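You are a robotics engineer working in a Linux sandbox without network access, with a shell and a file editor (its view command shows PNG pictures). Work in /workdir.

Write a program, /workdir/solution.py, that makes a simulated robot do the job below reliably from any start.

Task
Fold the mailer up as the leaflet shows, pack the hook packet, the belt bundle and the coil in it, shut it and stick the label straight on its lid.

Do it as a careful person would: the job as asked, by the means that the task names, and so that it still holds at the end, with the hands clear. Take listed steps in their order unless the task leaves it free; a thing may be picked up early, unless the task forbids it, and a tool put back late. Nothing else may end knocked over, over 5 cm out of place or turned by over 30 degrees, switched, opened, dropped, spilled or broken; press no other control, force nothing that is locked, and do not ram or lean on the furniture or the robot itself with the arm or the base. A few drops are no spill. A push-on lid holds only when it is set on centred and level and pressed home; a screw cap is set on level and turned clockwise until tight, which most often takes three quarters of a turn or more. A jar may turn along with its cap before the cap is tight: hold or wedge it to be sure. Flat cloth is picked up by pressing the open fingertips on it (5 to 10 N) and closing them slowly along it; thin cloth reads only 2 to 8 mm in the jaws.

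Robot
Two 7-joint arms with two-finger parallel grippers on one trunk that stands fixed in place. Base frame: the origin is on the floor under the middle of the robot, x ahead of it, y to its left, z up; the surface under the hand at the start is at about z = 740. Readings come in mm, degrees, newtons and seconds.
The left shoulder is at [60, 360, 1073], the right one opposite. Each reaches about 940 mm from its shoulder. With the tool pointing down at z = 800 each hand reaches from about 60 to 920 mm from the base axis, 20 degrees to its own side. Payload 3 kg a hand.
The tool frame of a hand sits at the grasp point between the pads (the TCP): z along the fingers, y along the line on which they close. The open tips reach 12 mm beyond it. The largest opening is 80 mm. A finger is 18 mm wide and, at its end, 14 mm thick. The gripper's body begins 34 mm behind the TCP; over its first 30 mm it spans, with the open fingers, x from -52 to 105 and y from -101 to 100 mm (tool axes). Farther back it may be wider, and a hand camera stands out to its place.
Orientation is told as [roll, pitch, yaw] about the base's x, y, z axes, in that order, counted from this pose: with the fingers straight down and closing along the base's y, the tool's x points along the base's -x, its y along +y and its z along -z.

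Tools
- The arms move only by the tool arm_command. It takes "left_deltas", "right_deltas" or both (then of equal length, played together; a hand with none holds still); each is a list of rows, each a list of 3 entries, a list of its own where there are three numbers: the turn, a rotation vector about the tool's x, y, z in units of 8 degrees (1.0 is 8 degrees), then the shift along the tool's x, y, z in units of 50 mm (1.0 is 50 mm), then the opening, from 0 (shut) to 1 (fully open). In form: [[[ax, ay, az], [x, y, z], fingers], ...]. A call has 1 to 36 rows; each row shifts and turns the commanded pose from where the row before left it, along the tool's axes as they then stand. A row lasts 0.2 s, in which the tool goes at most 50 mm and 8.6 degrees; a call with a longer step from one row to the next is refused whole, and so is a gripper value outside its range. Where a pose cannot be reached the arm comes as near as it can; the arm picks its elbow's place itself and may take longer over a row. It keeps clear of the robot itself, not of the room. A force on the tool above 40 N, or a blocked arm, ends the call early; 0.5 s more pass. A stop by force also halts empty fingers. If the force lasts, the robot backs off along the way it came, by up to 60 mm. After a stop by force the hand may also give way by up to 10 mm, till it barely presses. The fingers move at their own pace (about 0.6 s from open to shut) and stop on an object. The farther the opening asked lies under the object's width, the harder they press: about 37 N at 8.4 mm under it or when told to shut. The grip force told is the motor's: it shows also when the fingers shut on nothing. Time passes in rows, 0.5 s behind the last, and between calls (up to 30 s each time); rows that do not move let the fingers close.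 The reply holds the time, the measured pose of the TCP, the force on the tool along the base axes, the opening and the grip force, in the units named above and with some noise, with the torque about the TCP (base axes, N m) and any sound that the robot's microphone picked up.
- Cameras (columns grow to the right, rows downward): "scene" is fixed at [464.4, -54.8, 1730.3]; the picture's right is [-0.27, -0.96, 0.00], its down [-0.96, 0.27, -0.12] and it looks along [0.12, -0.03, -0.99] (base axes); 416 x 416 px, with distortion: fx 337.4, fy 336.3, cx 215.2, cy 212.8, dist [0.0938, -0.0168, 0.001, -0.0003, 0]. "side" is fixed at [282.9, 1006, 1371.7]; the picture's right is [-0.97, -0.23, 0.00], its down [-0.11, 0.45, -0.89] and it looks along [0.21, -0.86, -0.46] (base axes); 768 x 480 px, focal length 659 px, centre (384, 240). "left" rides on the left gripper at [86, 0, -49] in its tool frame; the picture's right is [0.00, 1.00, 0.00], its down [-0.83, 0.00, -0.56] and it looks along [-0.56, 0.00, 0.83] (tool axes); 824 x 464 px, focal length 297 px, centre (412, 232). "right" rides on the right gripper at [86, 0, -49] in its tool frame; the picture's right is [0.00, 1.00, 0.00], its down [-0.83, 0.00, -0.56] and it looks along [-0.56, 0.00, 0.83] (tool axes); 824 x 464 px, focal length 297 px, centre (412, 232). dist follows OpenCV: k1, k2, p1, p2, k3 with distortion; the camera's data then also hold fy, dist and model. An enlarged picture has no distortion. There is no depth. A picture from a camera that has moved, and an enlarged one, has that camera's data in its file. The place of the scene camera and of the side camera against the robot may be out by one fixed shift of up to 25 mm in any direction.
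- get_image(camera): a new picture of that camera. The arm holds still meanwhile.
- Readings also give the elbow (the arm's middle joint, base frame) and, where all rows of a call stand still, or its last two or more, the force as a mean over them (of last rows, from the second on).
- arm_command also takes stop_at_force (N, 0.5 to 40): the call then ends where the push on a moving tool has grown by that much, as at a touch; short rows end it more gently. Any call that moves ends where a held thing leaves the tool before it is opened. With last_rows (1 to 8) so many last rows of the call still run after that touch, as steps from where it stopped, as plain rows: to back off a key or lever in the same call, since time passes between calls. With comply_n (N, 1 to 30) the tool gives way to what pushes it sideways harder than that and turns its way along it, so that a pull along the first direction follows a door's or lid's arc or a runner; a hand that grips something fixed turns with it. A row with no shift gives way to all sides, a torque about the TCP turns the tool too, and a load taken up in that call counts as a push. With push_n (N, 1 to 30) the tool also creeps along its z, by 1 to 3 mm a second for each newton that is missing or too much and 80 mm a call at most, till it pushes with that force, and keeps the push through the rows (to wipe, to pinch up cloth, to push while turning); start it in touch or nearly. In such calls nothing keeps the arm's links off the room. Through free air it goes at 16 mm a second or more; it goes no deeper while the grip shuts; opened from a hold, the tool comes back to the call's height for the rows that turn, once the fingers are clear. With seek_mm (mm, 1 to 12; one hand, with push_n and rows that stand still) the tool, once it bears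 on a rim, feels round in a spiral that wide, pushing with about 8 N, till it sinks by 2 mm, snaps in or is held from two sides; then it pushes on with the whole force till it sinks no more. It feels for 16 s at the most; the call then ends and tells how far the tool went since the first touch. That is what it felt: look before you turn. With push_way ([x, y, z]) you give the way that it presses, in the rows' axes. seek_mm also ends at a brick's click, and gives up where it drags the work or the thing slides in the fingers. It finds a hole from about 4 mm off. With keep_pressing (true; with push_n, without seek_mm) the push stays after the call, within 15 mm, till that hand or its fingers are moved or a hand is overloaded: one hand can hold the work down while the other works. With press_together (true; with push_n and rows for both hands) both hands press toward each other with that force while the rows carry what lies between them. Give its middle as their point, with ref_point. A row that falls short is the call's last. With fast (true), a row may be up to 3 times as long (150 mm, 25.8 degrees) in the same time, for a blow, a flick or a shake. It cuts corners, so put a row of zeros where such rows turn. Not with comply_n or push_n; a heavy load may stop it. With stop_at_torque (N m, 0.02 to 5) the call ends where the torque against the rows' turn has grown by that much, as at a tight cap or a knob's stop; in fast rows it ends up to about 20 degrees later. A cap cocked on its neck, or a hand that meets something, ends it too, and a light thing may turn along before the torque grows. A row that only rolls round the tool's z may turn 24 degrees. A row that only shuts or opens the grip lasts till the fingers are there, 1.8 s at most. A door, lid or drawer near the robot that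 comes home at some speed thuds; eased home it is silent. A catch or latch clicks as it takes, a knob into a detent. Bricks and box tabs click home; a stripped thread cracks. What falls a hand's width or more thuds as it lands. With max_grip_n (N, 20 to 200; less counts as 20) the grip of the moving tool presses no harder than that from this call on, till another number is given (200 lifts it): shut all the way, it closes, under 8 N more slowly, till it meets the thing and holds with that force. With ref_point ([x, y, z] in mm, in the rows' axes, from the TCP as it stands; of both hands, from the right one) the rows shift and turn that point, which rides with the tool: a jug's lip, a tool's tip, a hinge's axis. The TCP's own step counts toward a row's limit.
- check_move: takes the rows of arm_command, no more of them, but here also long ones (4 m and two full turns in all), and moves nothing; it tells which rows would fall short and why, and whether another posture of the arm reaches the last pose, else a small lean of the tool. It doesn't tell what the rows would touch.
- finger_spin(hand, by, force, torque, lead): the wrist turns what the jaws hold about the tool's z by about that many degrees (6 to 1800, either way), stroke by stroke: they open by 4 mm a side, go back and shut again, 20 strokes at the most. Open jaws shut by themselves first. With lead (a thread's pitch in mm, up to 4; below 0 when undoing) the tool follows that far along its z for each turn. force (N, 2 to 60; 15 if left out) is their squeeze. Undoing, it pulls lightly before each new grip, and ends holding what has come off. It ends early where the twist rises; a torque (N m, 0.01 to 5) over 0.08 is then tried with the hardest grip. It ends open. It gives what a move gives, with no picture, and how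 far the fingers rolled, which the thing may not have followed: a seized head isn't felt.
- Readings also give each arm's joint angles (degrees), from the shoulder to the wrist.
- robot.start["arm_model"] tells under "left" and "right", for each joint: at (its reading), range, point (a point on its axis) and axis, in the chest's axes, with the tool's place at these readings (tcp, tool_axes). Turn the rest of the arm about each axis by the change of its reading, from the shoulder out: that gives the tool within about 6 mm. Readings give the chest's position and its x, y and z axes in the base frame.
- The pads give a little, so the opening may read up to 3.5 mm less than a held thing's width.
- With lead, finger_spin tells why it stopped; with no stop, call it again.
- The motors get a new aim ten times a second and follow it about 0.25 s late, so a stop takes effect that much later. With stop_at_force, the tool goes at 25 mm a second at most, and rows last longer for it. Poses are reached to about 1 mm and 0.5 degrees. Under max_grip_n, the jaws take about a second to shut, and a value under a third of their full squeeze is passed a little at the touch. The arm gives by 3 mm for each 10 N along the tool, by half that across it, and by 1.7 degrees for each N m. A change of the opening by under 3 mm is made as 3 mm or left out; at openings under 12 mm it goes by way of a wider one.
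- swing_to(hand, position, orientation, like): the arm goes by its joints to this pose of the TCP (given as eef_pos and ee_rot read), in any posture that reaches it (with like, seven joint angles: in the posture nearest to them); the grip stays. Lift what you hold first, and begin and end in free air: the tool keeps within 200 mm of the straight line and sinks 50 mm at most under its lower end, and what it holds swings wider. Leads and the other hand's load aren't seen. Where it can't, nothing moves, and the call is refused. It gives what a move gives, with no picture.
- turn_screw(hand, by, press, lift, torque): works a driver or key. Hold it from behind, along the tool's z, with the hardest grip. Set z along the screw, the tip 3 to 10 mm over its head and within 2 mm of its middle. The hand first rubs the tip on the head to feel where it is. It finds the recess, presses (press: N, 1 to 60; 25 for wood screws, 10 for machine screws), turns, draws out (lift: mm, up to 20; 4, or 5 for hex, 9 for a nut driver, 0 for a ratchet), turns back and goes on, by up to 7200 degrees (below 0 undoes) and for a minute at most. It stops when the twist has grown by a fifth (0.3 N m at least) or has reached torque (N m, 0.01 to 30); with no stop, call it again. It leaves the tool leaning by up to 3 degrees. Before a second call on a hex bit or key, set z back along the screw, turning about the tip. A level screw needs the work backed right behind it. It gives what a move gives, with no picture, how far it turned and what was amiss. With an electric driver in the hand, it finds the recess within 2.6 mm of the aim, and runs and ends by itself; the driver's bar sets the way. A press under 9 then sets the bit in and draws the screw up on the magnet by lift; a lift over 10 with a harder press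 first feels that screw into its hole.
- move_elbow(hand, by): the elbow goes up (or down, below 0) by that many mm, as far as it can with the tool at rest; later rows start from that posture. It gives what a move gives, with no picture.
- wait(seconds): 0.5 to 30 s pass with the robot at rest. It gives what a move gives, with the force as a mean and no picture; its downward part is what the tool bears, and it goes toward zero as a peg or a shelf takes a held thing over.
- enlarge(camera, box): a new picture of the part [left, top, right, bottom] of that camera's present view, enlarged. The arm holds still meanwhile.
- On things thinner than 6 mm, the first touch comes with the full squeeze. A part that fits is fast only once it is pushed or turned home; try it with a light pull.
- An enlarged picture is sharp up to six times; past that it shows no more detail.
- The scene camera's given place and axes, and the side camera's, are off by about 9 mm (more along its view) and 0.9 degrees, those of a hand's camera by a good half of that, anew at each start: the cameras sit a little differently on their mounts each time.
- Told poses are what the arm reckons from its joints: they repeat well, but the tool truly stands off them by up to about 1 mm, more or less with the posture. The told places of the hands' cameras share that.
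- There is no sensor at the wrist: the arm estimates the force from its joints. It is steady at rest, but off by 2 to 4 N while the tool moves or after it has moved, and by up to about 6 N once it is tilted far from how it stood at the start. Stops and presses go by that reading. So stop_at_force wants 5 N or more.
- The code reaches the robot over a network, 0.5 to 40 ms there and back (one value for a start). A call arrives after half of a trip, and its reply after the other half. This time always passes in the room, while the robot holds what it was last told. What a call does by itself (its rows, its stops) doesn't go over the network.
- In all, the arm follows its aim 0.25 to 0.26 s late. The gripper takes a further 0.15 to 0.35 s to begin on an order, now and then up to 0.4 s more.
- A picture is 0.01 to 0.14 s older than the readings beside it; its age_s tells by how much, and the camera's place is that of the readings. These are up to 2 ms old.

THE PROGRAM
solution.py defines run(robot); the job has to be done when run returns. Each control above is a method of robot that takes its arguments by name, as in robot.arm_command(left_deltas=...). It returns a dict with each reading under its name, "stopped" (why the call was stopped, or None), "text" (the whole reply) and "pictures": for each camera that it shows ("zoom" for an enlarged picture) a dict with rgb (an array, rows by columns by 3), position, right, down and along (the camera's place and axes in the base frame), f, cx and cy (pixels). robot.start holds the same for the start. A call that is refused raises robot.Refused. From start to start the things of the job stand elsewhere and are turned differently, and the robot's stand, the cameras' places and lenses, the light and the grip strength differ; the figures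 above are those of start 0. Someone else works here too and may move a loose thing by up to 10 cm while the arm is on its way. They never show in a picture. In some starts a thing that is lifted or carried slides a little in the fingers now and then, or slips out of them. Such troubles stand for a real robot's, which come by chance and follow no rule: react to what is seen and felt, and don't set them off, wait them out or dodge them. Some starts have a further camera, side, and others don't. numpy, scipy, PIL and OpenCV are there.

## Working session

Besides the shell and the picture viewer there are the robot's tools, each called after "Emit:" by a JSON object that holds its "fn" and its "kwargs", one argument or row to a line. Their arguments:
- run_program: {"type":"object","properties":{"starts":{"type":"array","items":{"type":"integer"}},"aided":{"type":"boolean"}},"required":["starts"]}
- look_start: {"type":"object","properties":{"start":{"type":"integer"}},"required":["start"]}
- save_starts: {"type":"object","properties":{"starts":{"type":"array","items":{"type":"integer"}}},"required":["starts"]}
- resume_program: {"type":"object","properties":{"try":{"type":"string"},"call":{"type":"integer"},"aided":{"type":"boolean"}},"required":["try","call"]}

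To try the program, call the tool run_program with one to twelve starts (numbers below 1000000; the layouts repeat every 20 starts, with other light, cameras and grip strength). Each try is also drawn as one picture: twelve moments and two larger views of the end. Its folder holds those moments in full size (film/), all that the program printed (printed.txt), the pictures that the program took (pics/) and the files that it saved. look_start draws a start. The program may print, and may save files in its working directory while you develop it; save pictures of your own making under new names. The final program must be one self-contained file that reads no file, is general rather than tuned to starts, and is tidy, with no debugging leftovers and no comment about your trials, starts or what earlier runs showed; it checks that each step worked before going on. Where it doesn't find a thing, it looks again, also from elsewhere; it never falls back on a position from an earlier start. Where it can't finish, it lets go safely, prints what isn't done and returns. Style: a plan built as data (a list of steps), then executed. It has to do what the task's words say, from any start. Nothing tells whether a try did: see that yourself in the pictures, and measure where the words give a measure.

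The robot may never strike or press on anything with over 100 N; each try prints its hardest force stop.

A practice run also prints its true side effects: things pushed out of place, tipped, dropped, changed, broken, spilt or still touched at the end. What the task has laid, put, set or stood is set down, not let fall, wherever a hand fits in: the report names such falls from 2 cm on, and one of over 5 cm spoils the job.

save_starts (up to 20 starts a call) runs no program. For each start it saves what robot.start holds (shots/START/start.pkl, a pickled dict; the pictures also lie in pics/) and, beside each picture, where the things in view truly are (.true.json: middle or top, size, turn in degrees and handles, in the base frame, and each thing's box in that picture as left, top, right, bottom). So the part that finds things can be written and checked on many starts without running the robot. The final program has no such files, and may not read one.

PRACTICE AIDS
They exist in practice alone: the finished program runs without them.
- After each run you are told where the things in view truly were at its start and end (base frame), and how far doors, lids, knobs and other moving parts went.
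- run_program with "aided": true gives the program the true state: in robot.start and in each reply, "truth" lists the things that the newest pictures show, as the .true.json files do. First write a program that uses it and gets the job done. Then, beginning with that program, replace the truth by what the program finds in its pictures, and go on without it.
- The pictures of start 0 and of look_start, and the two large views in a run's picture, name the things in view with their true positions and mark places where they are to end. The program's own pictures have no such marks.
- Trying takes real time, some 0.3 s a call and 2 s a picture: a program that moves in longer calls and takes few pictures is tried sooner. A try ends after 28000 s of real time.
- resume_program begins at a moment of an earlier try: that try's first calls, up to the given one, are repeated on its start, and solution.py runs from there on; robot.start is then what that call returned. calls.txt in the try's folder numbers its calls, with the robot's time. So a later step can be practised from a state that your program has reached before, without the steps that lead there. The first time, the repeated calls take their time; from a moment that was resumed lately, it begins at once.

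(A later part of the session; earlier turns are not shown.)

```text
start 158: the program ran to its end; ended at 946 s after 372 calls; force stops 0; side effects: none; picture: runs/108_start158/film.png
truly, at the start (base frame, mm): mailer middle [564.0, -74.0, 741.0], turned -126.0 degrees; hook packet middle [759.0, 329.0, 748.0], turned 79.0 degrees; mailer inside top [567.0, -77.0, 743.0], turned -126.0 degrees; belt bundle middle [558.0, 346.0, 748.0], turned -149.0 degrees; coil middle [645.0, 244.0, 748.0], turned -107.0 degrees; label middle [538.0, -450.0, 815.0], turned -99.0 degrees; mailer right outer wall middle [482.0, -185.0, 741.0], turned to -0.0 degrees (shut 90.0, open 0.0); mailer right back ear middle [560.0, -226.0, 741.0], turned to 0.0 degrees (shut 90.0, open 0.0); mailer right wall top middle [459.0, -216.0, 741.0], turned to 0.0 degrees (shut 90.0, open 0.0); mailer back wall middle [635.0, -127.0, 741.0], turned to -0.0 degrees (shut 90.0, open 0.0); mailer right front ear middle [420.0, -122.0, 741.0], turned to -0.0 degrees (shut 90.0, open 0.0); mailer right inner wall middle [437.0, -246.0, 741.0], turned to 0.0 degrees (shut 90.0, open 0.0); mailer front wall middle [493.0, -22.0, 741.0], turned to 0.0 degrees (shut 90.0, open 0.0); mailer right lid wing middle [635.0, -273.0, 741.0], turned to 0.0 degrees (shut 90.0, open 0.0); mailer lid middle [705.0, -179.0, 741.0], turned to -0.0 degrees (shut 90.0, open 0.0); mailer left front ear middle [568.0, 77.0, 741.0], turned to -0.0 degrees (shut 90.0, open 0.0)
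truly, at the end (base frame, mm): mailer middle [463.0, -14.0, 741.0], turned -93.0 degrees; hook packet middle [463.0, -17.0, 751.0], turned 178.0 degrees; mailer inside top [467.0, -14.0, 743.0], turned -93.0 degrees; belt bundle middle [461.0, -69.0, 751.0], turned -105.0 degrees; coil middle [465.0, 39.0, 751.0], turned -62.0 degrees; label middle [464.0, -34.0, 810.0], turned -93.0 degrees; mailer lid middle [464.0, -14.0, 808.0], turned to 91.5 degrees (shut 90.0, open 0.0); mailer right wall top middle [458.0, -114.0, 811.0], turned to 83.8 degrees (shut 90.0, open 0.0); mailer left wall top middle [469.0, 86.0, 811.0], turned to 86.8 degrees (shut 90.0, open 0.0); mailer right lid wing middle [461.0, -104.0, 783.0], turned to 93.9 degrees (shut 90.0, open 0.0); mailer back wall middle [517.0, -17.0, 776.0], turned to 91.0 degrees (shut 90.0, open 0.0); mailer front wall middle [409.0, -11.0, 776.0], turned to 89.3 degrees (shut 90.0, open 0.0); mailer tuck flap middle [412.0, -11.0, 775.0], turned to 88.1 degrees (shut 90.0, open 0.0); mailer right inner wall middle [458.0, -110.0, 777.0], turned to 95.6 degrees (shut 90.0, open 0.0); mailer right outer wall middle [458.0, -117.0, 776.0], turned to 89.6 degrees (shut 90.0, open 0.0); mailer right front ear middle [428.0, -112.0, 775.0], turned to 89.5 degrees (shut 90.0, open 0.0)
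truly, parts that move: mailer right outer wall turns from 90 (shut) to 0 (open) degrees: -0 at the start, -4.4 to 90.3 on the way, 89.6 at the end; mailer right back ear turns from 90 (shut) to 0 (open) degrees: 0 at the start, -63.1 to 144 on the way, 89.5 at the end; mailer right wall top turns from 90 (shut) to 0 (open) degrees: 0 at the start, -0.6 to 98.9 on the way, 83.8 at the end; mailer back wall turns from 90 (shut) to 0 (open) degrees: -0 at the start, -0.8 to 91.1 on the way, 91 at the end; mailer right front ear turns from 90 (shut) to 0 (open) degrees: -0 at the start, -0 to 162.2 on the way, 89.5 at the end; mailer right inner wall turns from 90 (shut) to 0 (open) degrees: 0 at the start, 0 to 109.8 on the way, 95.6 at the end; mailer front wall turns from 90 (shut) to 0 (open) degrees: 0 at the start, 0 to 126.2 on the way, 89.3 at the end; mailer right lid wing turns from 90 (shut) to 0 (open) degrees: 0 at the start, 0 to 159.9 on the way, 93.9 at the end
The mailer is folded, packed, shut and labelled.

start 159: the program ran to its end; ended at 972 s after 391 calls; force stops 0; side effects: none; picture: runs/108_start159/film.png
truly, at the start (base frame, mm): mailer middle [523.0, -183.0, 741.0], turned -68.0 degrees; hook packet middle [551.0, 221.0, 748.0], turned -56.0 degrees; mailer inside top [527.0, -182.0, 743.0], turned -68.0 degrees; belt bundle middle [562.0, 104.0, 748.0], turned -146.0 degrees; coil middle [437.0, 148.0, 748.0], turned -70.0 degrees; label middle [535.0, -510.0, 815.0], turned -81.0 degrees; label feeder middle [573.0, -504.0, 777.0], turned -81.0 degrees; mailer right inner wall middle [603.0, -381.0, 741.0], turned to 0.0 degrees (shut 90.0, open 0.0); mailer right wall top middle [589.0, -346.0, 741.0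], turned to 0.0 degrees (shut 90.0, open 0.0); mailer right front ear middle [489.0, -331.0, 741.0], turned to -0.0 degrees (shut 90.0, open 0.0); mailer right outer wall middle [575.0, -311.0, 741.0], turned to -0.0 degrees (shut 90.0, open 0.0); mailer left lid wing middle [642.0, -9.0, 741.0], turned to 0.0 degrees (shut 90.0, open 0.0); mailer left back ear middle [558.0, -36.0, 741.0], turned to 0.0 degrees (shut 90.0, open 0.0); mailer left inner wall middle [444.0, 15.0, 741.0], turned to 0.0 degrees (shut 90.0, open 0.0); mailer left wall top middle [458.0, -20.0, 741.0], turned to 0.0 degrees (shut 90.0, open 0.0); mailer right back ear middle [650.0, -265.0, 741.0], turned to 0.0 degrees (shut 90.0, open 0.0)
truly, at the end (base frame, mm): mailer middle [455.0, -15.0, 741.0], turned -92.0 degrees; hook packet middle [456.0, -17.0, 751.0], turned -1.0 degrees; mailer inside top [459.0, -15.0, 743.0], turned -92.0 degrees; belt bundle middle [454.0, -70.0, 751.0], turned -101.0 degrees; coil middle [456.0, 37.0, 751.0], turned -29.0 degrees; label middle [453.0, -32.0, 810.0], turned -91.0 degrees; mailer lid middle [455.0, -15.0, 808.0], turned to 91.5 degrees (shut 90.0, open 0.0); mailer right wall top middle [452.0, -115.0, 811.0], turned to 81.6 degrees (shut 90.0, open 0.0); mailer left wall top middle [458.0, 85.0, 811.0], turned to 83.8 degrees (shut 90.0, open 0.0); mailer right lid wing middle [454.0, -105.0, 783.0], turned to 93.6 degrees (shut 90.0, open 0.0); mailer back wall middle [508.0, -17.0, 776.0], turned to 91.0 degrees (shut 90.0, open 0.0); mailer front wall middle [401.0, -13.0, 776.0], turned to 89.3 degrees (shut 90.0, open 0.0); mailer tuck flap middle [404.0, -13.0, 775.0], turned to 88.1 degrees (shut 90.0, open 0.0); mailer right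 inner wall middle [452.0, -111.0, 778.0], turned to 97.7 degrees (shut 90.0, open 0.0); mailer right outer wall middle [452.0, -118.0, 776.0], turned to 89.7 degrees (shut 90.0, open 0.0); mailer right front ear middle [421.0, -114.0, 775.0], turned to 89.5 degrees (shut 90.0, open 0.0)
truly, parts that move: mailer right inner wall turns from 90 (shut) to 0 (open) degrees: 0 at the start, 0 to 106.1 on the way, 97.7 at the end; mailer right wall top turns from 90 (shut) to 0 (open) degrees: 0 at the start, -0.7 to 99.2 on the way, 81.6 at the end; mailer right front ear turns from 90 (shut) to 0 (open) degrees: -0 at the start, -0 to 162.9 on the way, 89.5 at the end; mailer right outer wall turns from 90 (shut) to 0 (open) degrees: -0 at the start, -5.1 to 90.4 on the way, 89.7 at the end; mailer left lid wing turns from 90 (shut) to 0 (open) degrees: 0 at the start, -1.9 to 160.1 on the way, 94 at the end; mailer left back ear turns from 90 (shut) to 0 (open) degrees: 0 at the start, -62.8 to 151.7 on the way, 89.5 at the end; mailer left inner wall turns from 90 (shut) to 0 (open) degrees: 0 at the start, -0.1 to 105.1 on the way, 95.6 at the end; mailer left wall top turns from 90 (shut) to 0 (open) degrees: 0 at the start, 0 to 99.3 on the way, 83.8 at the end
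The mailer is folded, packed, shut and labelled.

start 160: the program ran to its end; ended at 933 s after 371 calls; force stops 0; side effects: none; picture: runs/108_start160/film.png
truly, at the start (base frame, mm): mailer middle [458.0, -29.0, 741.0], turned -102.0 degrees; hook packet middle [670.0, 162.0, 748.0], turned -180.0 degrees; mailer inside top [462.0, -30.0, 743.0], turned -102.0 degrees; belt bundle middle [433.0, 276.0, 748.0], turned 98.0 degrees; coil middle [629.0, 255.0, 748.0], turned -105.0 degrees; label middle [618.0, -351.0, 815.0], turned -90.0 degrees; mailer right back ear middle [518.0, -168.0, 741.0], turned to 0.0 degrees (shut 90.0, open 0.0); mailer left inner wall middle [501.0, 179.0, 741.0], turned to 0.0 degrees (shut 90.0, open 0.0); mailer right lid wing middle [605.0, -180.0, 741.0], turned to 0.0 degrees (shut 90.0, open 0.0); mailer right outer wall middle [430.0, -164.0, 741.0], turned to -0.0 degrees (shut 90.0, open 0.0); mailer right wall top middle [422.0, -201.0, 741.0], turned to 0.0 degrees (shut 90.0, open 0.0); mailer left wall top middle [494.0, 143.0, 741.0], turned to 0.0 degrees (shut 90.0, open 0.0); mailer right inner wall middle [414.0, -238.0, 741.0], turned to 0.0 degrees (shut 90.0, open 0.0); mailer back wall middle [545.0, -47.0, 741.0], turned to -0.0 degrees (shut 90.0, open 0.0); label feeder middle [656.0, -351.0, 777.0], turned -90.0 degrees; mailer lid middle [630.0, -65.0, 741.0], turned to -0.0 degrees (shut 90.0, open 0.0)
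truly, at the end (base frame, mm): mailer middle [455.0, -13.0, 741.0], turned -92.0 degrees; hook packet middle [455.0, -17.0, 751.0], turned 179.0 degrees; mailer inside top [459.0, -13.0, 743.0], turned -92.0 degrees; belt bundle middle [456.0, -72.0, 751.0], turned 145.0 degrees; coil middle [456.0, 39.0, 751.0], turned -59.0 degrees; label middle [457.0, -34.0, 810.0], turned -92.0 degrees; mailer lid middle [455.0, -13.0, 808.0], turned to 91.5 degrees (shut 90.0, open 0.0); mailer right wall top middle [451.0, -113.0, 811.0], turned to 83.1 degrees (shut 90.0, open 0.0); mailer left wall top middle [459.0, 87.0, 811.0], turned to 85.7 degrees (shut 90.0, open 0.0); mailer right lid wing middle [453.0, -103.0, 783.0], turned to 93.7 degrees (shut 90.0, open 0.0); mailer back wall middle [508.0, -15.0, 776.0], turned to 91.0 degrees (shut 90.0, open 0.0); mailer front wall middle [401.0, -11.0, 776.0], turned to 89.3 degrees (shut 90.0, open 0.0); mailer tuck flap middle [404.0, -11.0, 775.0], turned to 88.1 degrees (shut 90.0, open 0.0); mailer right inner wall middle [451.0, -109.0, 777.0], turned to 96.2 degrees (shut 90.0, open 0.0); mailer right outer wall middle [451.0, -116.0, 776.0], turned to 89.6 degrees (shut 90.0, open 0.0); mailer right front ear middle [420.0, -112.0, 775.0], turned to 89.5 degrees (shut 90.0, open 0.0)
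truly, parts that move: mailer right back ear turns from 90 (shut) to 0 (open) degrees: 0 at the start, -64.3 to 148.1 on the way, 89.5 at the end; mailer left inner wall turns from 90 (shut) to 0 (open) degrees: 0 at the start, 0 to 108.9 on the way, 93.7 at the end; mailer right lid wing turns from 90 (shut) to 0 (open) degrees: 0 at the start, -1.3 to 159.6 on the way, 93.7 at the end; mailer right outer wall turns from 90 (shut) to 0 (open) degrees: -0 at the start, -3 to 90.3 on the way, 89.6 at the end; mailer right wall top turns from 90 (shut) to 0 (open) degrees: 0 at the start, -0.7 to 99.1 on the way, 83.1 at the end; mailer left wall top turns from 90 (shut) to 0 (open) degrees: 0 at the start, 0 to 99.2 on the way, 85.7 at the end; mailer right inner wall turns from 90 (shut) to 0 (open) degrees: 0 at the start, 0 to 105.7 on the way, 96.2 at the end; mailer back wall turns from 90 (shut) to 0 (open) degrees: -0 at the start, -0.3 to 92.6 on the way, 91 at the end
The mailer is folded, packed, shut and labelled.

start 161: the program ran to its end; ended at 952 s after 374 calls; force stops 0; side effects: none; picture: runs/108_start161/film.png
truly, at the start (base frame, mm): mailer middle [466.0, -123.0, 741.0], turned -63.0 degrees; hook packet middle [448.0, 198.0, 748.0], turned -96.0 degrees; mailer inside top [469.0, -121.0, 743.0], turned -63.0 degrees; belt bundle middle [645.0, 270.0, 748.0], turned -29.0 degrees; coil middle [549.0, 214.0, 748.0], turned 22.0 degrees; label middle [628.0, -425.0, 815.0], turned -108.0 degrees; mailer right back ear middle [600.0, -193.0, 741.0], turned to 0.0 degrees (shut 90.0, open 0.0); mailer left lid wing middle [568.0, 62.0, 741.0], turned to 0.0 degrees (shut 90.0, open 0.0); mailer right lid wing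 middle [675.0, -147.0, 741.0], turned to 0.0 degrees (shut 90.0, open 0.0); mailer right wall top middle [546.0, -279.0, 741.0], turned to 0.0 degrees (shut 90.0, open 0.0); mailer right inner wall middle [564.0, -312.0, 741.0], turned to 0.0 degrees (shut 90.0, open 0.0); mailer right outer wall middle [529.0, -245.0, 741.0], turned to -0.0 degrees (shut 90.0, open 0.0); mailer left back ear middle [486.0, 27.0, 741.0], turned to 0.0 degrees (shut 90.0, open 0.0); label feeder middle [665.0, -437.0, 777.0], turned -108.0 degrees; leaflet middle [868.0, -51.0, 873.0], turned -81.0 degrees; mailer left inner wall middle [368.0, 67.0, 741.0], turned to 0.0 degrees (shut 90.0, open 0.0)
truly, at the end (base frame, mm): mailer middle [453.0, -14.0, 741.0], turned -92.0 degrees; hook packet middle [454.0, -15.0, 751.0], turned -2.0 degrees; mailer inside top [457.0, -14.0, 743.0], turned -92.0 degrees; belt bundle middle [454.0, -67.0, 751.0], turned 14.0 degrees; coil middle [454.0, 40.0, 751.0], turned 65.0 degrees; label middle [454.0, -33.0, 810.0], turned -92.0 degrees; mailer lid middle [453.0, -14.0, 808.0], turned to 91.4 degrees (shut 90.0, open 0.0); mailer right wall top middle [450.0, -114.0, 811.0], turned to 82.6 degrees (shut 90.0, open 0.0); mailer left wall top middle [456.0, 87.0, 811.0], turned to 87.8 degrees (shut 90.0, open 0.0); mailer back wall middle [506.0, -15.0, 776.0], turned to 91.0 degrees (shut 90.0, open 0.0); mailer right lid wing middle [452.0, -104.0, 783.0], turned to 93.4 degrees (shut 90.0, open 0.0); mailer tuck flap middle [402.0, -12.0, 775.0], turned to 88.3 degrees (shut 90.0, open 0.0); mailer front wall middle [399.0, -12.0, 776.0], turned to 89.3 degrees (shut 90.0, open 0.0); mailer right inner wall middle [450.0, -110.0, 777.0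], turned to 96.7 degrees (shut 90.0, open 0.0); mailer right outer wall middle [450.0, -117.0, 776.0], turned to 89.6 degrees (shut 90.0, open 0.0); mailer left lid wing middle [458.0, 77.0, 783.0], turned to 93.8 degrees (shut 90.0, open 0.0)
truly, parts that move: mailer right back ear turns from 90 (shut) to 0 (open) degrees: 0 at the start, -60.2 to 150.8 on the way, 89.5 at the end; mailer left lid wing turns from 90 (shut) to 0 (open) degrees: 0 at the start, -2.2 to 160.3 on the way, 93.8 at the end; mailer right lid wing turns from 90 (shut) to 0 (open) degrees: 0 at the start, -0.3 to 158.9 on the way, 93.4 at the end; mailer right wall top turns from 90 (shut) to 0 (open) degrees: 0 at the start, -0.7 to 99.1 on the way, 82.6 at the end; mailer right inner wall turns from 90 (shut) to 0 (open) degrees: 0 at the start, 0 to 108.7 on the way, 96.7 at the end; mailer right outer wall turns from 90 (shut) to 0 (open) degrees: -0 at the start, -3.9 to 90.4 on the way, 89.6 at the end; mailer left back ear turns from 90 (shut) to 0 (open) degrees: 0 at the start, -60.2 to 148.9 on the way, 89.5 at the end; mailer left inner wall turns from 90 (shut) to 0 (open) degrees: 0 at the start, 0 to 108.2 on the way, 91.6 at the end
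The mailer is folded, packed, shut and labelled.

start 162: the program ran to its end; ended at 954 s after 381 calls; force stops 0; side effects: none; picture: runs/108_start162/film.png
truly, at the start (base frame, mm): mailer middle [483.0, 18.0, 741.0], turned -113.0 degrees; hook packet middle [561.0, 451.0, 748.0], turned 102.0 degrees; mailer inside top [487.0, 16.0, 743.0], turned -113.0 degrees; belt bundle middle [370.0, 337.0, 748.0], turned -117.0 degrees; coil middle [482.0, 321.0, 748.0], turned 93.0 degrees; label middle [527.0, -330.0, 815.0], turned -123.0 degrees; mailer left inner wall middle [567.0, 214.0, 741.0], turned to 0.0 degrees (shut 90.0, open 0.0); mailer left wall top middle [552.0, 180.0, 741.0], turned to 0.0 degrees (shut 90.0, open 0.0); mailer right front ear middle [354.0, -62.0, 741.0], turned to -0.0 degrees (shut 90.0, open 0.0); mailer right outer wall middle [429.0, -109.0, 741.0], turned to -0.0 degrees (shut 90.0, open 0.0); mailer left front ear middle [452.0, 166.0, 741.0], turned to -0.0 degrees (shut 90.0, open 0.0); mailer right wall top middle [414.0, -144.0, 741.0], turned to 0.0 degrees (shut 90.0, open 0.0); mailer left outer wall middle [538.0, 145.0, 741.0], turned to -0.0 degrees (shut 90.0, open 0.0); mailer front wall middle [402.0, 53.0, 741.0], turned to 0.0 degrees (shut 90.0, open 0.0); mailer right inner wall middle [399.0, -178.0, 741.0], turned to 0.0 degrees (shut 90.0, open 0.0); mailer right back ear middle [514.0, -130.0, 741.0], turned to 0.0 degrees (shut 90.0, open 0.0)
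truly, at the end (base frame, mm): mailer middle [452.0, -13.0, 741.0], turned -92.0 degrees; hook packet middle [457.0, -15.0, 751.0], turned 178.0 degrees; mailer inside top [456.0, -13.0, 743.0], turned -92.0 degrees; belt bundle middle [453.0, -68.0, 751.0], turned -73.0 degrees; coil middle [457.0, 40.0, 751.0], turned 129.0 degrees; label middle [453.0, -34.0, 810.0], turned -92.0 degrees; mailer lid middle [453.0, -13.0, 808.0], turned to 91.3 degrees (shut 90.0, open 0.0); mailer right wall top middle [448.0, -113.0, 811.0], turned to 82.7 degrees (shut 90.0, open 0.0); mailer left wall top middle [457.0, 87.0, 811.0], turned to 84.7 degrees (shut 90.0, open 0.0); mailer right lid wing middle [450.0, -103.0, 783.0], turned to 94.6 degrees (shut 90.0, open 0.0); mailer back wall middle [506.0, -15.0, 776.0], turned to 91.0 degrees (shut 90.0, open 0.0); mailer tuck flap middle [401.0, -10.0, 775.0], turned to 88.4 degrees (shut 90.0, open 0.0); mailer front wall middle [398.0, -10.0, 776.0], turned to 89.3 degrees (shut 90.0, open 0.0); mailer right inner wall middle [448.0, -109.0, 777.0], turned to 96.6 degrees (shut 90.0, open 0.0); mailer right outer wall middle [448.0, -116.0, 776.0], turned to 89.6 degrees (shut 90.0, open 0.0); mailer right front ear middle [418.0, -111.0, 775.0], turned to 89.5 degrees (shut 90.0, open 0.0)
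truly, parts that move: mailer left inner wall turns from 90 (shut) to 0 (open) degrees: 0 at the start, 0 to 109.8 on the way, 94.6 at the end; mailer left wall top turns from 90 (shut) to 0 (open) degrees: 0 at the start, 0 to 99.3 on the way, 84.7 at the end; mailer right front ear turns from 90 (shut) to 0 (open) degrees: -0 at the start, -0 to 160.9 on the way, 89.5 at the end; mailer right outer wall turns from 90 (shut) to 0 (open) degrees: -0 at the start, -4.8 to 90.4 on the way, 89.6 at the end; mailer left front ear turns from 90 (shut) to 0 (open) degrees: -0 at the start, -0 to 159.4 on the way, 89.5 at the end; mailer right wall top turns from 90 (shut) to 0 (open) degrees: 0 at the start, -0.6 to 99.2 on the way, 82.7 at the end; mailer left outer wall turns from 90 (shut) to 0 (open) degrees: -0 at the start, -0.4 to 90.4 on the way, 89.6 at the end; mailer front wall turns from 90 (shut) to 0 (open) degrees: 0 at the start, 0 to 126.8 on the way, 89.3 at the end
Trouble at 'move the loose things aside': stopped in row 14 (left hand): the arm was blocked (arm near the robot's body); the commanded pose is now the measured one
The mailer is folded, packed, shut and labelled.

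start 163: the program ran to its end; ended at 971 s after 373 calls; force stops 0; side effects: none; picture: runs/108_start163/film.png
truly, at the start (base frame, mm): mailer middle [570.0, -25.0, 741.0], turned 71.0 degrees; hook packet middle [390.0, 428.0, 748.0], turned 131.0 degrees; mailer inside top [566.0, -24.0, 743.0], turned 71.0 degrees; belt bundle middle [669.0, 289.0, 748.0], turned 164.0 degrees; coil middle [565.0, 273.0, 748.0], turned 50.0 degrees; label middle [572.0, -390.0, 815.0], turned -60.0 degrees; mailer right inner wall middle [640.0, 176.0, 741.0], turned to 0.0 degrees (shut 90.0, open 0.0); mailer left outer wall middle [524.0, -155.0, 741.0], turned to -0.0 degrees (shut 90.0, open 0.0); mailer right wall top middle [628.0, 141.0, 741.0], turned to 0.0 degrees (shut 90.0, open 0.0); mailer left back ear middle [447.0, -113.0, 741.0], turned to 0.0 degrees (shut 90.0, open 0.0); mailer left wall top middle [512.0, -191.0, 741.0], turned to 0.0 degrees (shut 90.0, open 0.0); mailer left front ear middle [611.0, -171.0, 741.0], turned to -0.0 degrees (shut 90.0, open 0.0); mailer back wall middle [486.0, 4.0, 741.0], turned to -0.0 degrees (shut 90.0, open 0.0); mailer front wall middle [653.0, -54.0, 741.0], turned to 0.0 degrees (shut 90.0, open 0.0); mailer right back ear middle [529.0, 121.0, 741.0], turned to 0.0 degrees (shut 90.0, open 0.0); mailer left inner wall middle [500.0, -226.0, 741.0], turned to 0.0 degrees (shut 90.0, open 0.0)
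truly, at the end (base frame, mm): mailer middle [449.0, -13.0, 741.0], turned -93.0 degrees; hook packet middle [449.0, -17.0, 751.0], turned 178.0 degrees; mailer inside top [453.0, -14.0, 743.0], turned -93.0 degrees; belt bundle middle [445.0, -72.0, 751.0], turned -152.0 degrees; coil middle [451.0, 38.0, 751.0], turned 93.0 degrees; label middle [448.0, -34.0, 810.0], turned -93.0 degrees; mailer lid middle [450.0, -13.0, 808.0], turned to 91.4 degrees (shut 90.0, open 0.0); mailer right wall top middle [445.0, -114.0, 811.0], turned to 82.8 degrees (shut 90.0, open 0.0); mailer left wall top middle [454.0, 87.0, 811.0], turned to 84.1 degrees (shut 90.0, open 0.0); mailer right lid wing middle [447.0, -104.0, 783.0], turned to 93.3 degrees (shut 90.0, open 0.0); mailer back wall middle [503.0, -16.0, 776.0], turned to 91.0 degrees (shut 90.0, open 0.0); mailer tuck flap middle [398.0, -11.0, 775.0], turned to 88.2 degrees (shut 90.0, open 0.0); mailer front wall middle [395.0, -11.0, 776.0], turned to 89.3 degrees (shut 90.0, open 0.0); mailer right inner wall middle [445.0, -110.0, 777.0], turned to 96.6 degrees (shut 90.0, open 0.0); mailer right outer wall middle [445.0, -117.0, 776.0], turned to 89.6 degrees (shut 90.0, open 0.0); mailer right front ear middle [414.0, -112.0, 775.0], turned to 89.5 degrees (shut 90.0, open 0.0)
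truly, parts that move: mailer right inner wall turns from 90 (shut) to 0 (open) degrees: 0 at the start, 0 to 108 on the way, 96.6 at the end; mailer left outer wall turns from 90 (shut) to 0 (open) degrees: -0 at the start, -0.9 to 90.3 on the way, 89.6 at the end; mailer right wall top turns from 90 (shut) to 0 (open) degrees: 0 at the start, -0.7 to 99.2 on the way, 82.8 at the end; mailer left back ear turns from 90 (shut) to 0 (open) degrees: 0 at the start, -64.4 to 149.6 on the way, 89.5 at the end; mailer left wall top turns from 90 (shut) to 0 (open) degrees: 0 at the start, 0 to 99 on the way, 84.1 at the end; mailer left front ear turns from 90 (shut) to 0 (open) degrees: -0 at the start, -0 to 163 on the way, 89.5 at the end; mailer back wall turns from 90 (shut) to 0 (open) degrees: -0 at the start, -1.6 to 91.1 on the way, 91 at the end; mailer front wall turns from 90 (shut) to 0 (open) degrees: 0 at the start, 0 to 127.4 on the way, 89.3 at the end
The mailer is folded, packed, shut and labelled.
```

```bash
cd /workdir; grep -n "label" src/e_steps.py | head -40; tail -75 runs/108_start154/calls.txt | cut -c1-200; ls runs/108_start154/pics | tail -30
```

```text
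394:# ---------------------------------------------------------------- the label
397:BEND = -15.0         # counted from the label's middle: the line about which its free end bends up
401:def label_way(frame, roll, finger, v, z, lean, gap, up=0.0, rows=3):
402:    """The right hand on the label's middle line, rolled about the line on which its fingers close."""
407:def find_label(job):
408:    """The label's frame as seen from close by; if it is not where it was, it is sought from farther off."""
410:        return job.eyes.label(job.views({RIGHT: way}), job.edge)
413:        before, seen = job.label, seen_from(lookout(job.label, (0, 0, 0), 0, 30, 200))
421:        job.label = seen
422:    raise Failed("there is no label on the feeder")
425:def peel_label(job):
426:    """Bends the label's free end up with one finger, pinches it and peels it off; gives the hand's roll."""
427:    arms, eyes, label, lean = job.arms, job.eyes, find_label(job), 28
430:    short = np.clip(job.label_slid - 13, 0, 7)   # keeps the finger off the feeder if less of the label stands out
431:    roll = min((0, 15, 25, 35, 45), key=lambda roll: cramp(RIGHT, label_way(label, roll, NEAR, -58, 30, lean, 46, TIP)))
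434:        return label_way(label, roll, NEAR, v, z, lean, gap, TIP, rows)
442:    left_behind = eyes.label([eyes.view(RIGHT)], job.edge)
443:    if left_behind and norm(left_behind.origin - label.origin) < 45:
444:        job.label_slid += label.local(left_behind.origin)[1]
445:        raise Failed("the label is still on the feeder")
450:    """The hand that holds the label at a tilt, with its far end over the place where it belongs."""
452:    return label_way(lid, roll, NEAR, v, z, lean, gap, -BELOW, rows)
455:def lay_label(job, lid, roll):
456:    """Sets the label's far end on the lid, swings it down, and holds it there to free the glued finger."""
460:        return label_way(lid, roll, FAR, BEND + 25, z, -6, gap, rows=rows)
471:def dab_label(job, lid):
472:    """Presses the label on from end to end."""
479:def stick_label(job):
483:    roll = peel_label(job)
484:    arms.travel({RIGHT: [label_way(frame.moved(240, 0, 0), roll, NEAR, 50, 200, 0, 0)]})
487:    lay_label(job, lid, roll)
488:    dab_label(job, lid)
491:def look_at_label(job):
494:    found = job.eyes.label_on(job.views({RIGHT: lookout(lid, (0, 0, 0), 0, 15, 240)}), lid)
495:    job.labelled = found is not None and abs(found[2]) < 5
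356 906.6 s get_image
357 916.1 s arm_command
358 921.4 s arm_command
359 924.8 s arm_command
360 927.1 s arm_command
361 930.4 s arm_command
362 930.5 s get_image
363 939.2 s arm_command
364 941.3 s arm_command
365 941.4 s get_image
366 949.4 s arm_command
367 950.7 s arm_command
368 953.3 s arm_command
369 955.0 s arm_command
370 959.6 s arm_command
371 960.7 s arm_command
372 965.9 s arm_command
373 968.4 s arm_command
374 971.0 s arm_command
375 973.5 s arm_command
376 976.1 s arm_command
377 978.6 s arm_command
378 980.2 s arm_command
379 983.9 s arm_command
380 984.0 s get_image
381 984.1 s get_image
382 987.6 s arm_command
383 987.6 s get_image
384 988.6 s swing_to
385 990.5 s arm_command
386 993.9 s arm_command
387 993.9 s get_image
388 1002.5 s arm_command
389 1002.5 s get_image
390 1012.2 s arm_command
391 1012.3 s get_image
392 1024.5 s arm_command
393 1024.5 s get_image
394 1034.4 s arm_command
395 1034.5 s get_image
396 1034.6 s get_image
397 1039.1 s arm_command
398 1039.2 s get_image
399 1040.3 s swing_to
400 1042.3 s arm_command
401 1045.6 s arm_command
402 1045.6 s get_image
403 1054.2 s arm_command
404 1054.3 s get_image
405 1064.5 s arm_command
406 1064.5 s get_image
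407 1077.0 s arm_command
408 1077.0 s get_image
409 1087.2 s arm_command
410 1087.2 s get_image
411 1087.3 s get_image
412 1092.0 s arm_command
413 1092.0 s get_image
414 1093.2 s swing_to
415 1095.1 s arm_command
416 1098.5 s arm_command
417 1098.5 s get_image
418 1107.4 s arm_command
419 1107.4 s get_image
420 1117.6 s arm_command
421 1117.6 s get_image
422 1130.1 s arm_command
423 1130.1 s get_image
424 1140.4 s arm_command
425 1140.5 s get_image
426 1140.6 s get_image
427 1145.2 s arm_command
428 1145.2 s get_image
429 1146.7 s arm_command
430 1148.3 s arm_command
451_right.json
451_right.png
455_right.json
455_right.png
457_right.json
457_right.png
459_right.json
459_right.png
461_right.json
461_right.png
464_left.json
464_left.png
465_right.json
465_right.png
467_right.json
467_right.png
471_right.json
471_right.png
473_right.json
473_right.png
475_right.json
475_right.png
477_right.json
477_right.png
479_left.json
479_left.png
480_right.json
480_right.png
483_right.json
483_right.png
```

```bash
cd /workdir && tail -48 runs/108_start155/calls.txt | cut -c1-200; ls runs/108_start155/pics | tail -20; cat src/f_plan.py
```

```text
356 883.5 s arm_command
357 883.5 s get_image
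358 893.4 s arm_command
359 898.8 s arm_command
360 902.1 s arm_command
361 904.5 s arm_command
362 907.8 s arm_command
363 907.8 s get_image
364 916.2 s arm_command
365 917.8 s arm_command
366 920.3 s arm_command
367 920.3 s get_image
368 920.5 s get_image
369 924.9 s arm_command
370 924.9 s get_image
371 926.1 s swing_to
372 928.0 s arm_command
373 931.0 s arm_command
374 931.0 s get_image
375 940.1 s arm_command
376 945.4 s arm_command
377 948.8 s arm_command
378 956.1 s arm_command
379 959.4 s arm_command
380 959.5 s get_image
381 968.2 s arm_command
382 970.6 s arm_command
383 970.6 s get_image
384 978.6 s arm_command
385 979.9 s arm_command
386 981.3 s arm_command
387 982.6 s arm_command
388 985.1 s arm_command
389 986.9 s arm_command
390 991.4 s arm_command
391 992.5 s arm_command
392 997.6 s arm_command
393 1000.2 s arm_command
394 1002.7 s arm_command
395 1005.2 s arm_command
396 1007.8 s arm_command
397 1010.3 s arm_command
398 1011.8 s arm_command
399 1015.6 s arm_command
400 1015.6 s get_image
401 1015.8 s get_image
402 1019.2 s arm_command
403 1019.2 s get_image
413_right.json
413_right.png
417_left.json
417_left.png
418_right.json
418_right.png
420_right.json
420_right.png
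424_right.json
424_right.png
431_right.json
431_right.png
434_left.json
434_left.png
452_left.json
452_left.png
453_right.json
453_right.png
455_right.json
455_right.png


# ---------------------------------------------------------------- the plan

@dataclass
class Step:
    """Something to do, the check that it is done, the arms' postures for it, and how often to try.

    The job may still come off after a step that is not vital has failed."""
    name: str
    act: Callable
    done: Callable
    postures: dict
    tries: int = 3
    look: Callable = Job.look
    vital: bool = True


def folded_to(least, *creases):
    return lambda job: all(job.mailer.angle(crease) >= least for crease in creases)


def wall_stands(job, side):
    return side in job.locked and job.mailer.angle(("outer", side)) > 78


def packing(item):
    return [Step(f"pack the {item.name}", partial(pack, item=item), lambda job: item in job.packed,
                 {LEFT: ELBOW_OUT}, tries=5, look=look_inside),
            Step("keep the side walls free", draw_in, lambda job: not strays(job),
                 {LEFT: ELBOW_OUT, RIGHT: ELBOW_UP}, look=look_inside, vital=False)]


BOTH_UP = {LEFT: ELBOW_UP, RIGHT: ELBOW_UP}
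PLAN = [
    Step("find everything", survey, lambda job: job.spot is not None, {}, tries=2),
    Step("move the loose things aside", clear_the_way, way_is_clear, {LEFT: ELBOW_OUT}, tries=5),
    Step("slide the blank to the bench's edge", slide_blank, at_edge, BOTH_UP, tries=8),
    Step("fold the front wall up", fold_front, folded_to(65, "front"), BOTH_UP, tries=14),
    Step("fold the back wall up", fold_back, folded_to(80, "back"), {LEFT: ELBOW_UP, RIGHT: ELBOW_OUT}),
    *[Step(f"fold the {HANDS[side]} ears in", partial(fold_ears, side=side),
           folded_to(EAR_IN, ("front ear", side), ("back ear", side)), {side: ELBOW_IN, -side: ELBOW_OUT})
      for side in (LEFT, RIGHT)],
    *[Step(f"roll and lock the {HANDS[side]} wall", partial(fold_side, side=side),
           partial(wall_stands, side=side), {side: ELBOW_UP, -side: ELBOW_OUT}, tries=4)
      for side in (RIGHT, LEFT)],
    *[step for item in ITEMS for step in packing(item)],
    Step("fold the left wing in", partial(fold_wing, side=LEFT), folded_to(84, ("wing", LEFT)),
         {LEFT: ELBOW_UP, RIGHT: ELBOW_OUT}),
    Step("fold the right wing in", partial(fold_wing, side=RIGHT), folded_to(84, ("wing", RIGHT)),
         {LEFT: ELBOW_IN, RIGHT: ELBOW_UP}),
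    Step("fold the tuck flap", fold_flap, folded_to(32, "flap"), {LEFT: ELBOW_IN, RIGHT: ELBOW_OUT}),
    Step("shut the lid", shut_lid, lambda job: job.shut and job.mailer.angle("lid") > 78,
         {LEFT: ELBOW_IN, RIGHT: ELBOW_OUT}, tries=4),
    Step("stick the label on", stick_label, lambda job: job.labelled, {RIGHT: ELBOW_OUT},
         tries=4, look=look_at_label),
]


def carry_out(job, step):
    """Acts and looks until the step's check holds; raises Failed if it never does."""
    postures = step.postures
    for _ in range(step.tries):
        if step.done(job):
            return
        earlier = [dict(job.mailer.folds)] if job.mailer else []
        try:
            for side, posture in postures.items():
                job.arms.swing(side, posture)
            step.act(job)
        except (Failed, job.arms.robot.Refused) as reason:
            print(f"Trouble at '{step.name}': {reason}")
            job.let_go()
            job.earlier = earlier
            if BLOCKED in str(reason):
                postures = BOTH_UP if postures is step.postures else step.postures
        if job.mailer:
            step.look(job)
    if step.vital and not step.done(job):
        raise Failed("the check does not hold")


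def run(robot):
    job = Job(robot)
    for index, step in enumerate(PLAN):
        try:
            carry_out(job, step)
        except (Failed, robot.Refused) as reason:
            job.let_go()
            print(f"Gave up ({reason}). Not done: {'; '.join(rest.name for rest in PLAN[index:])}.")
            return
    print("The mailer is folded, packed, shut and labelled.")
```

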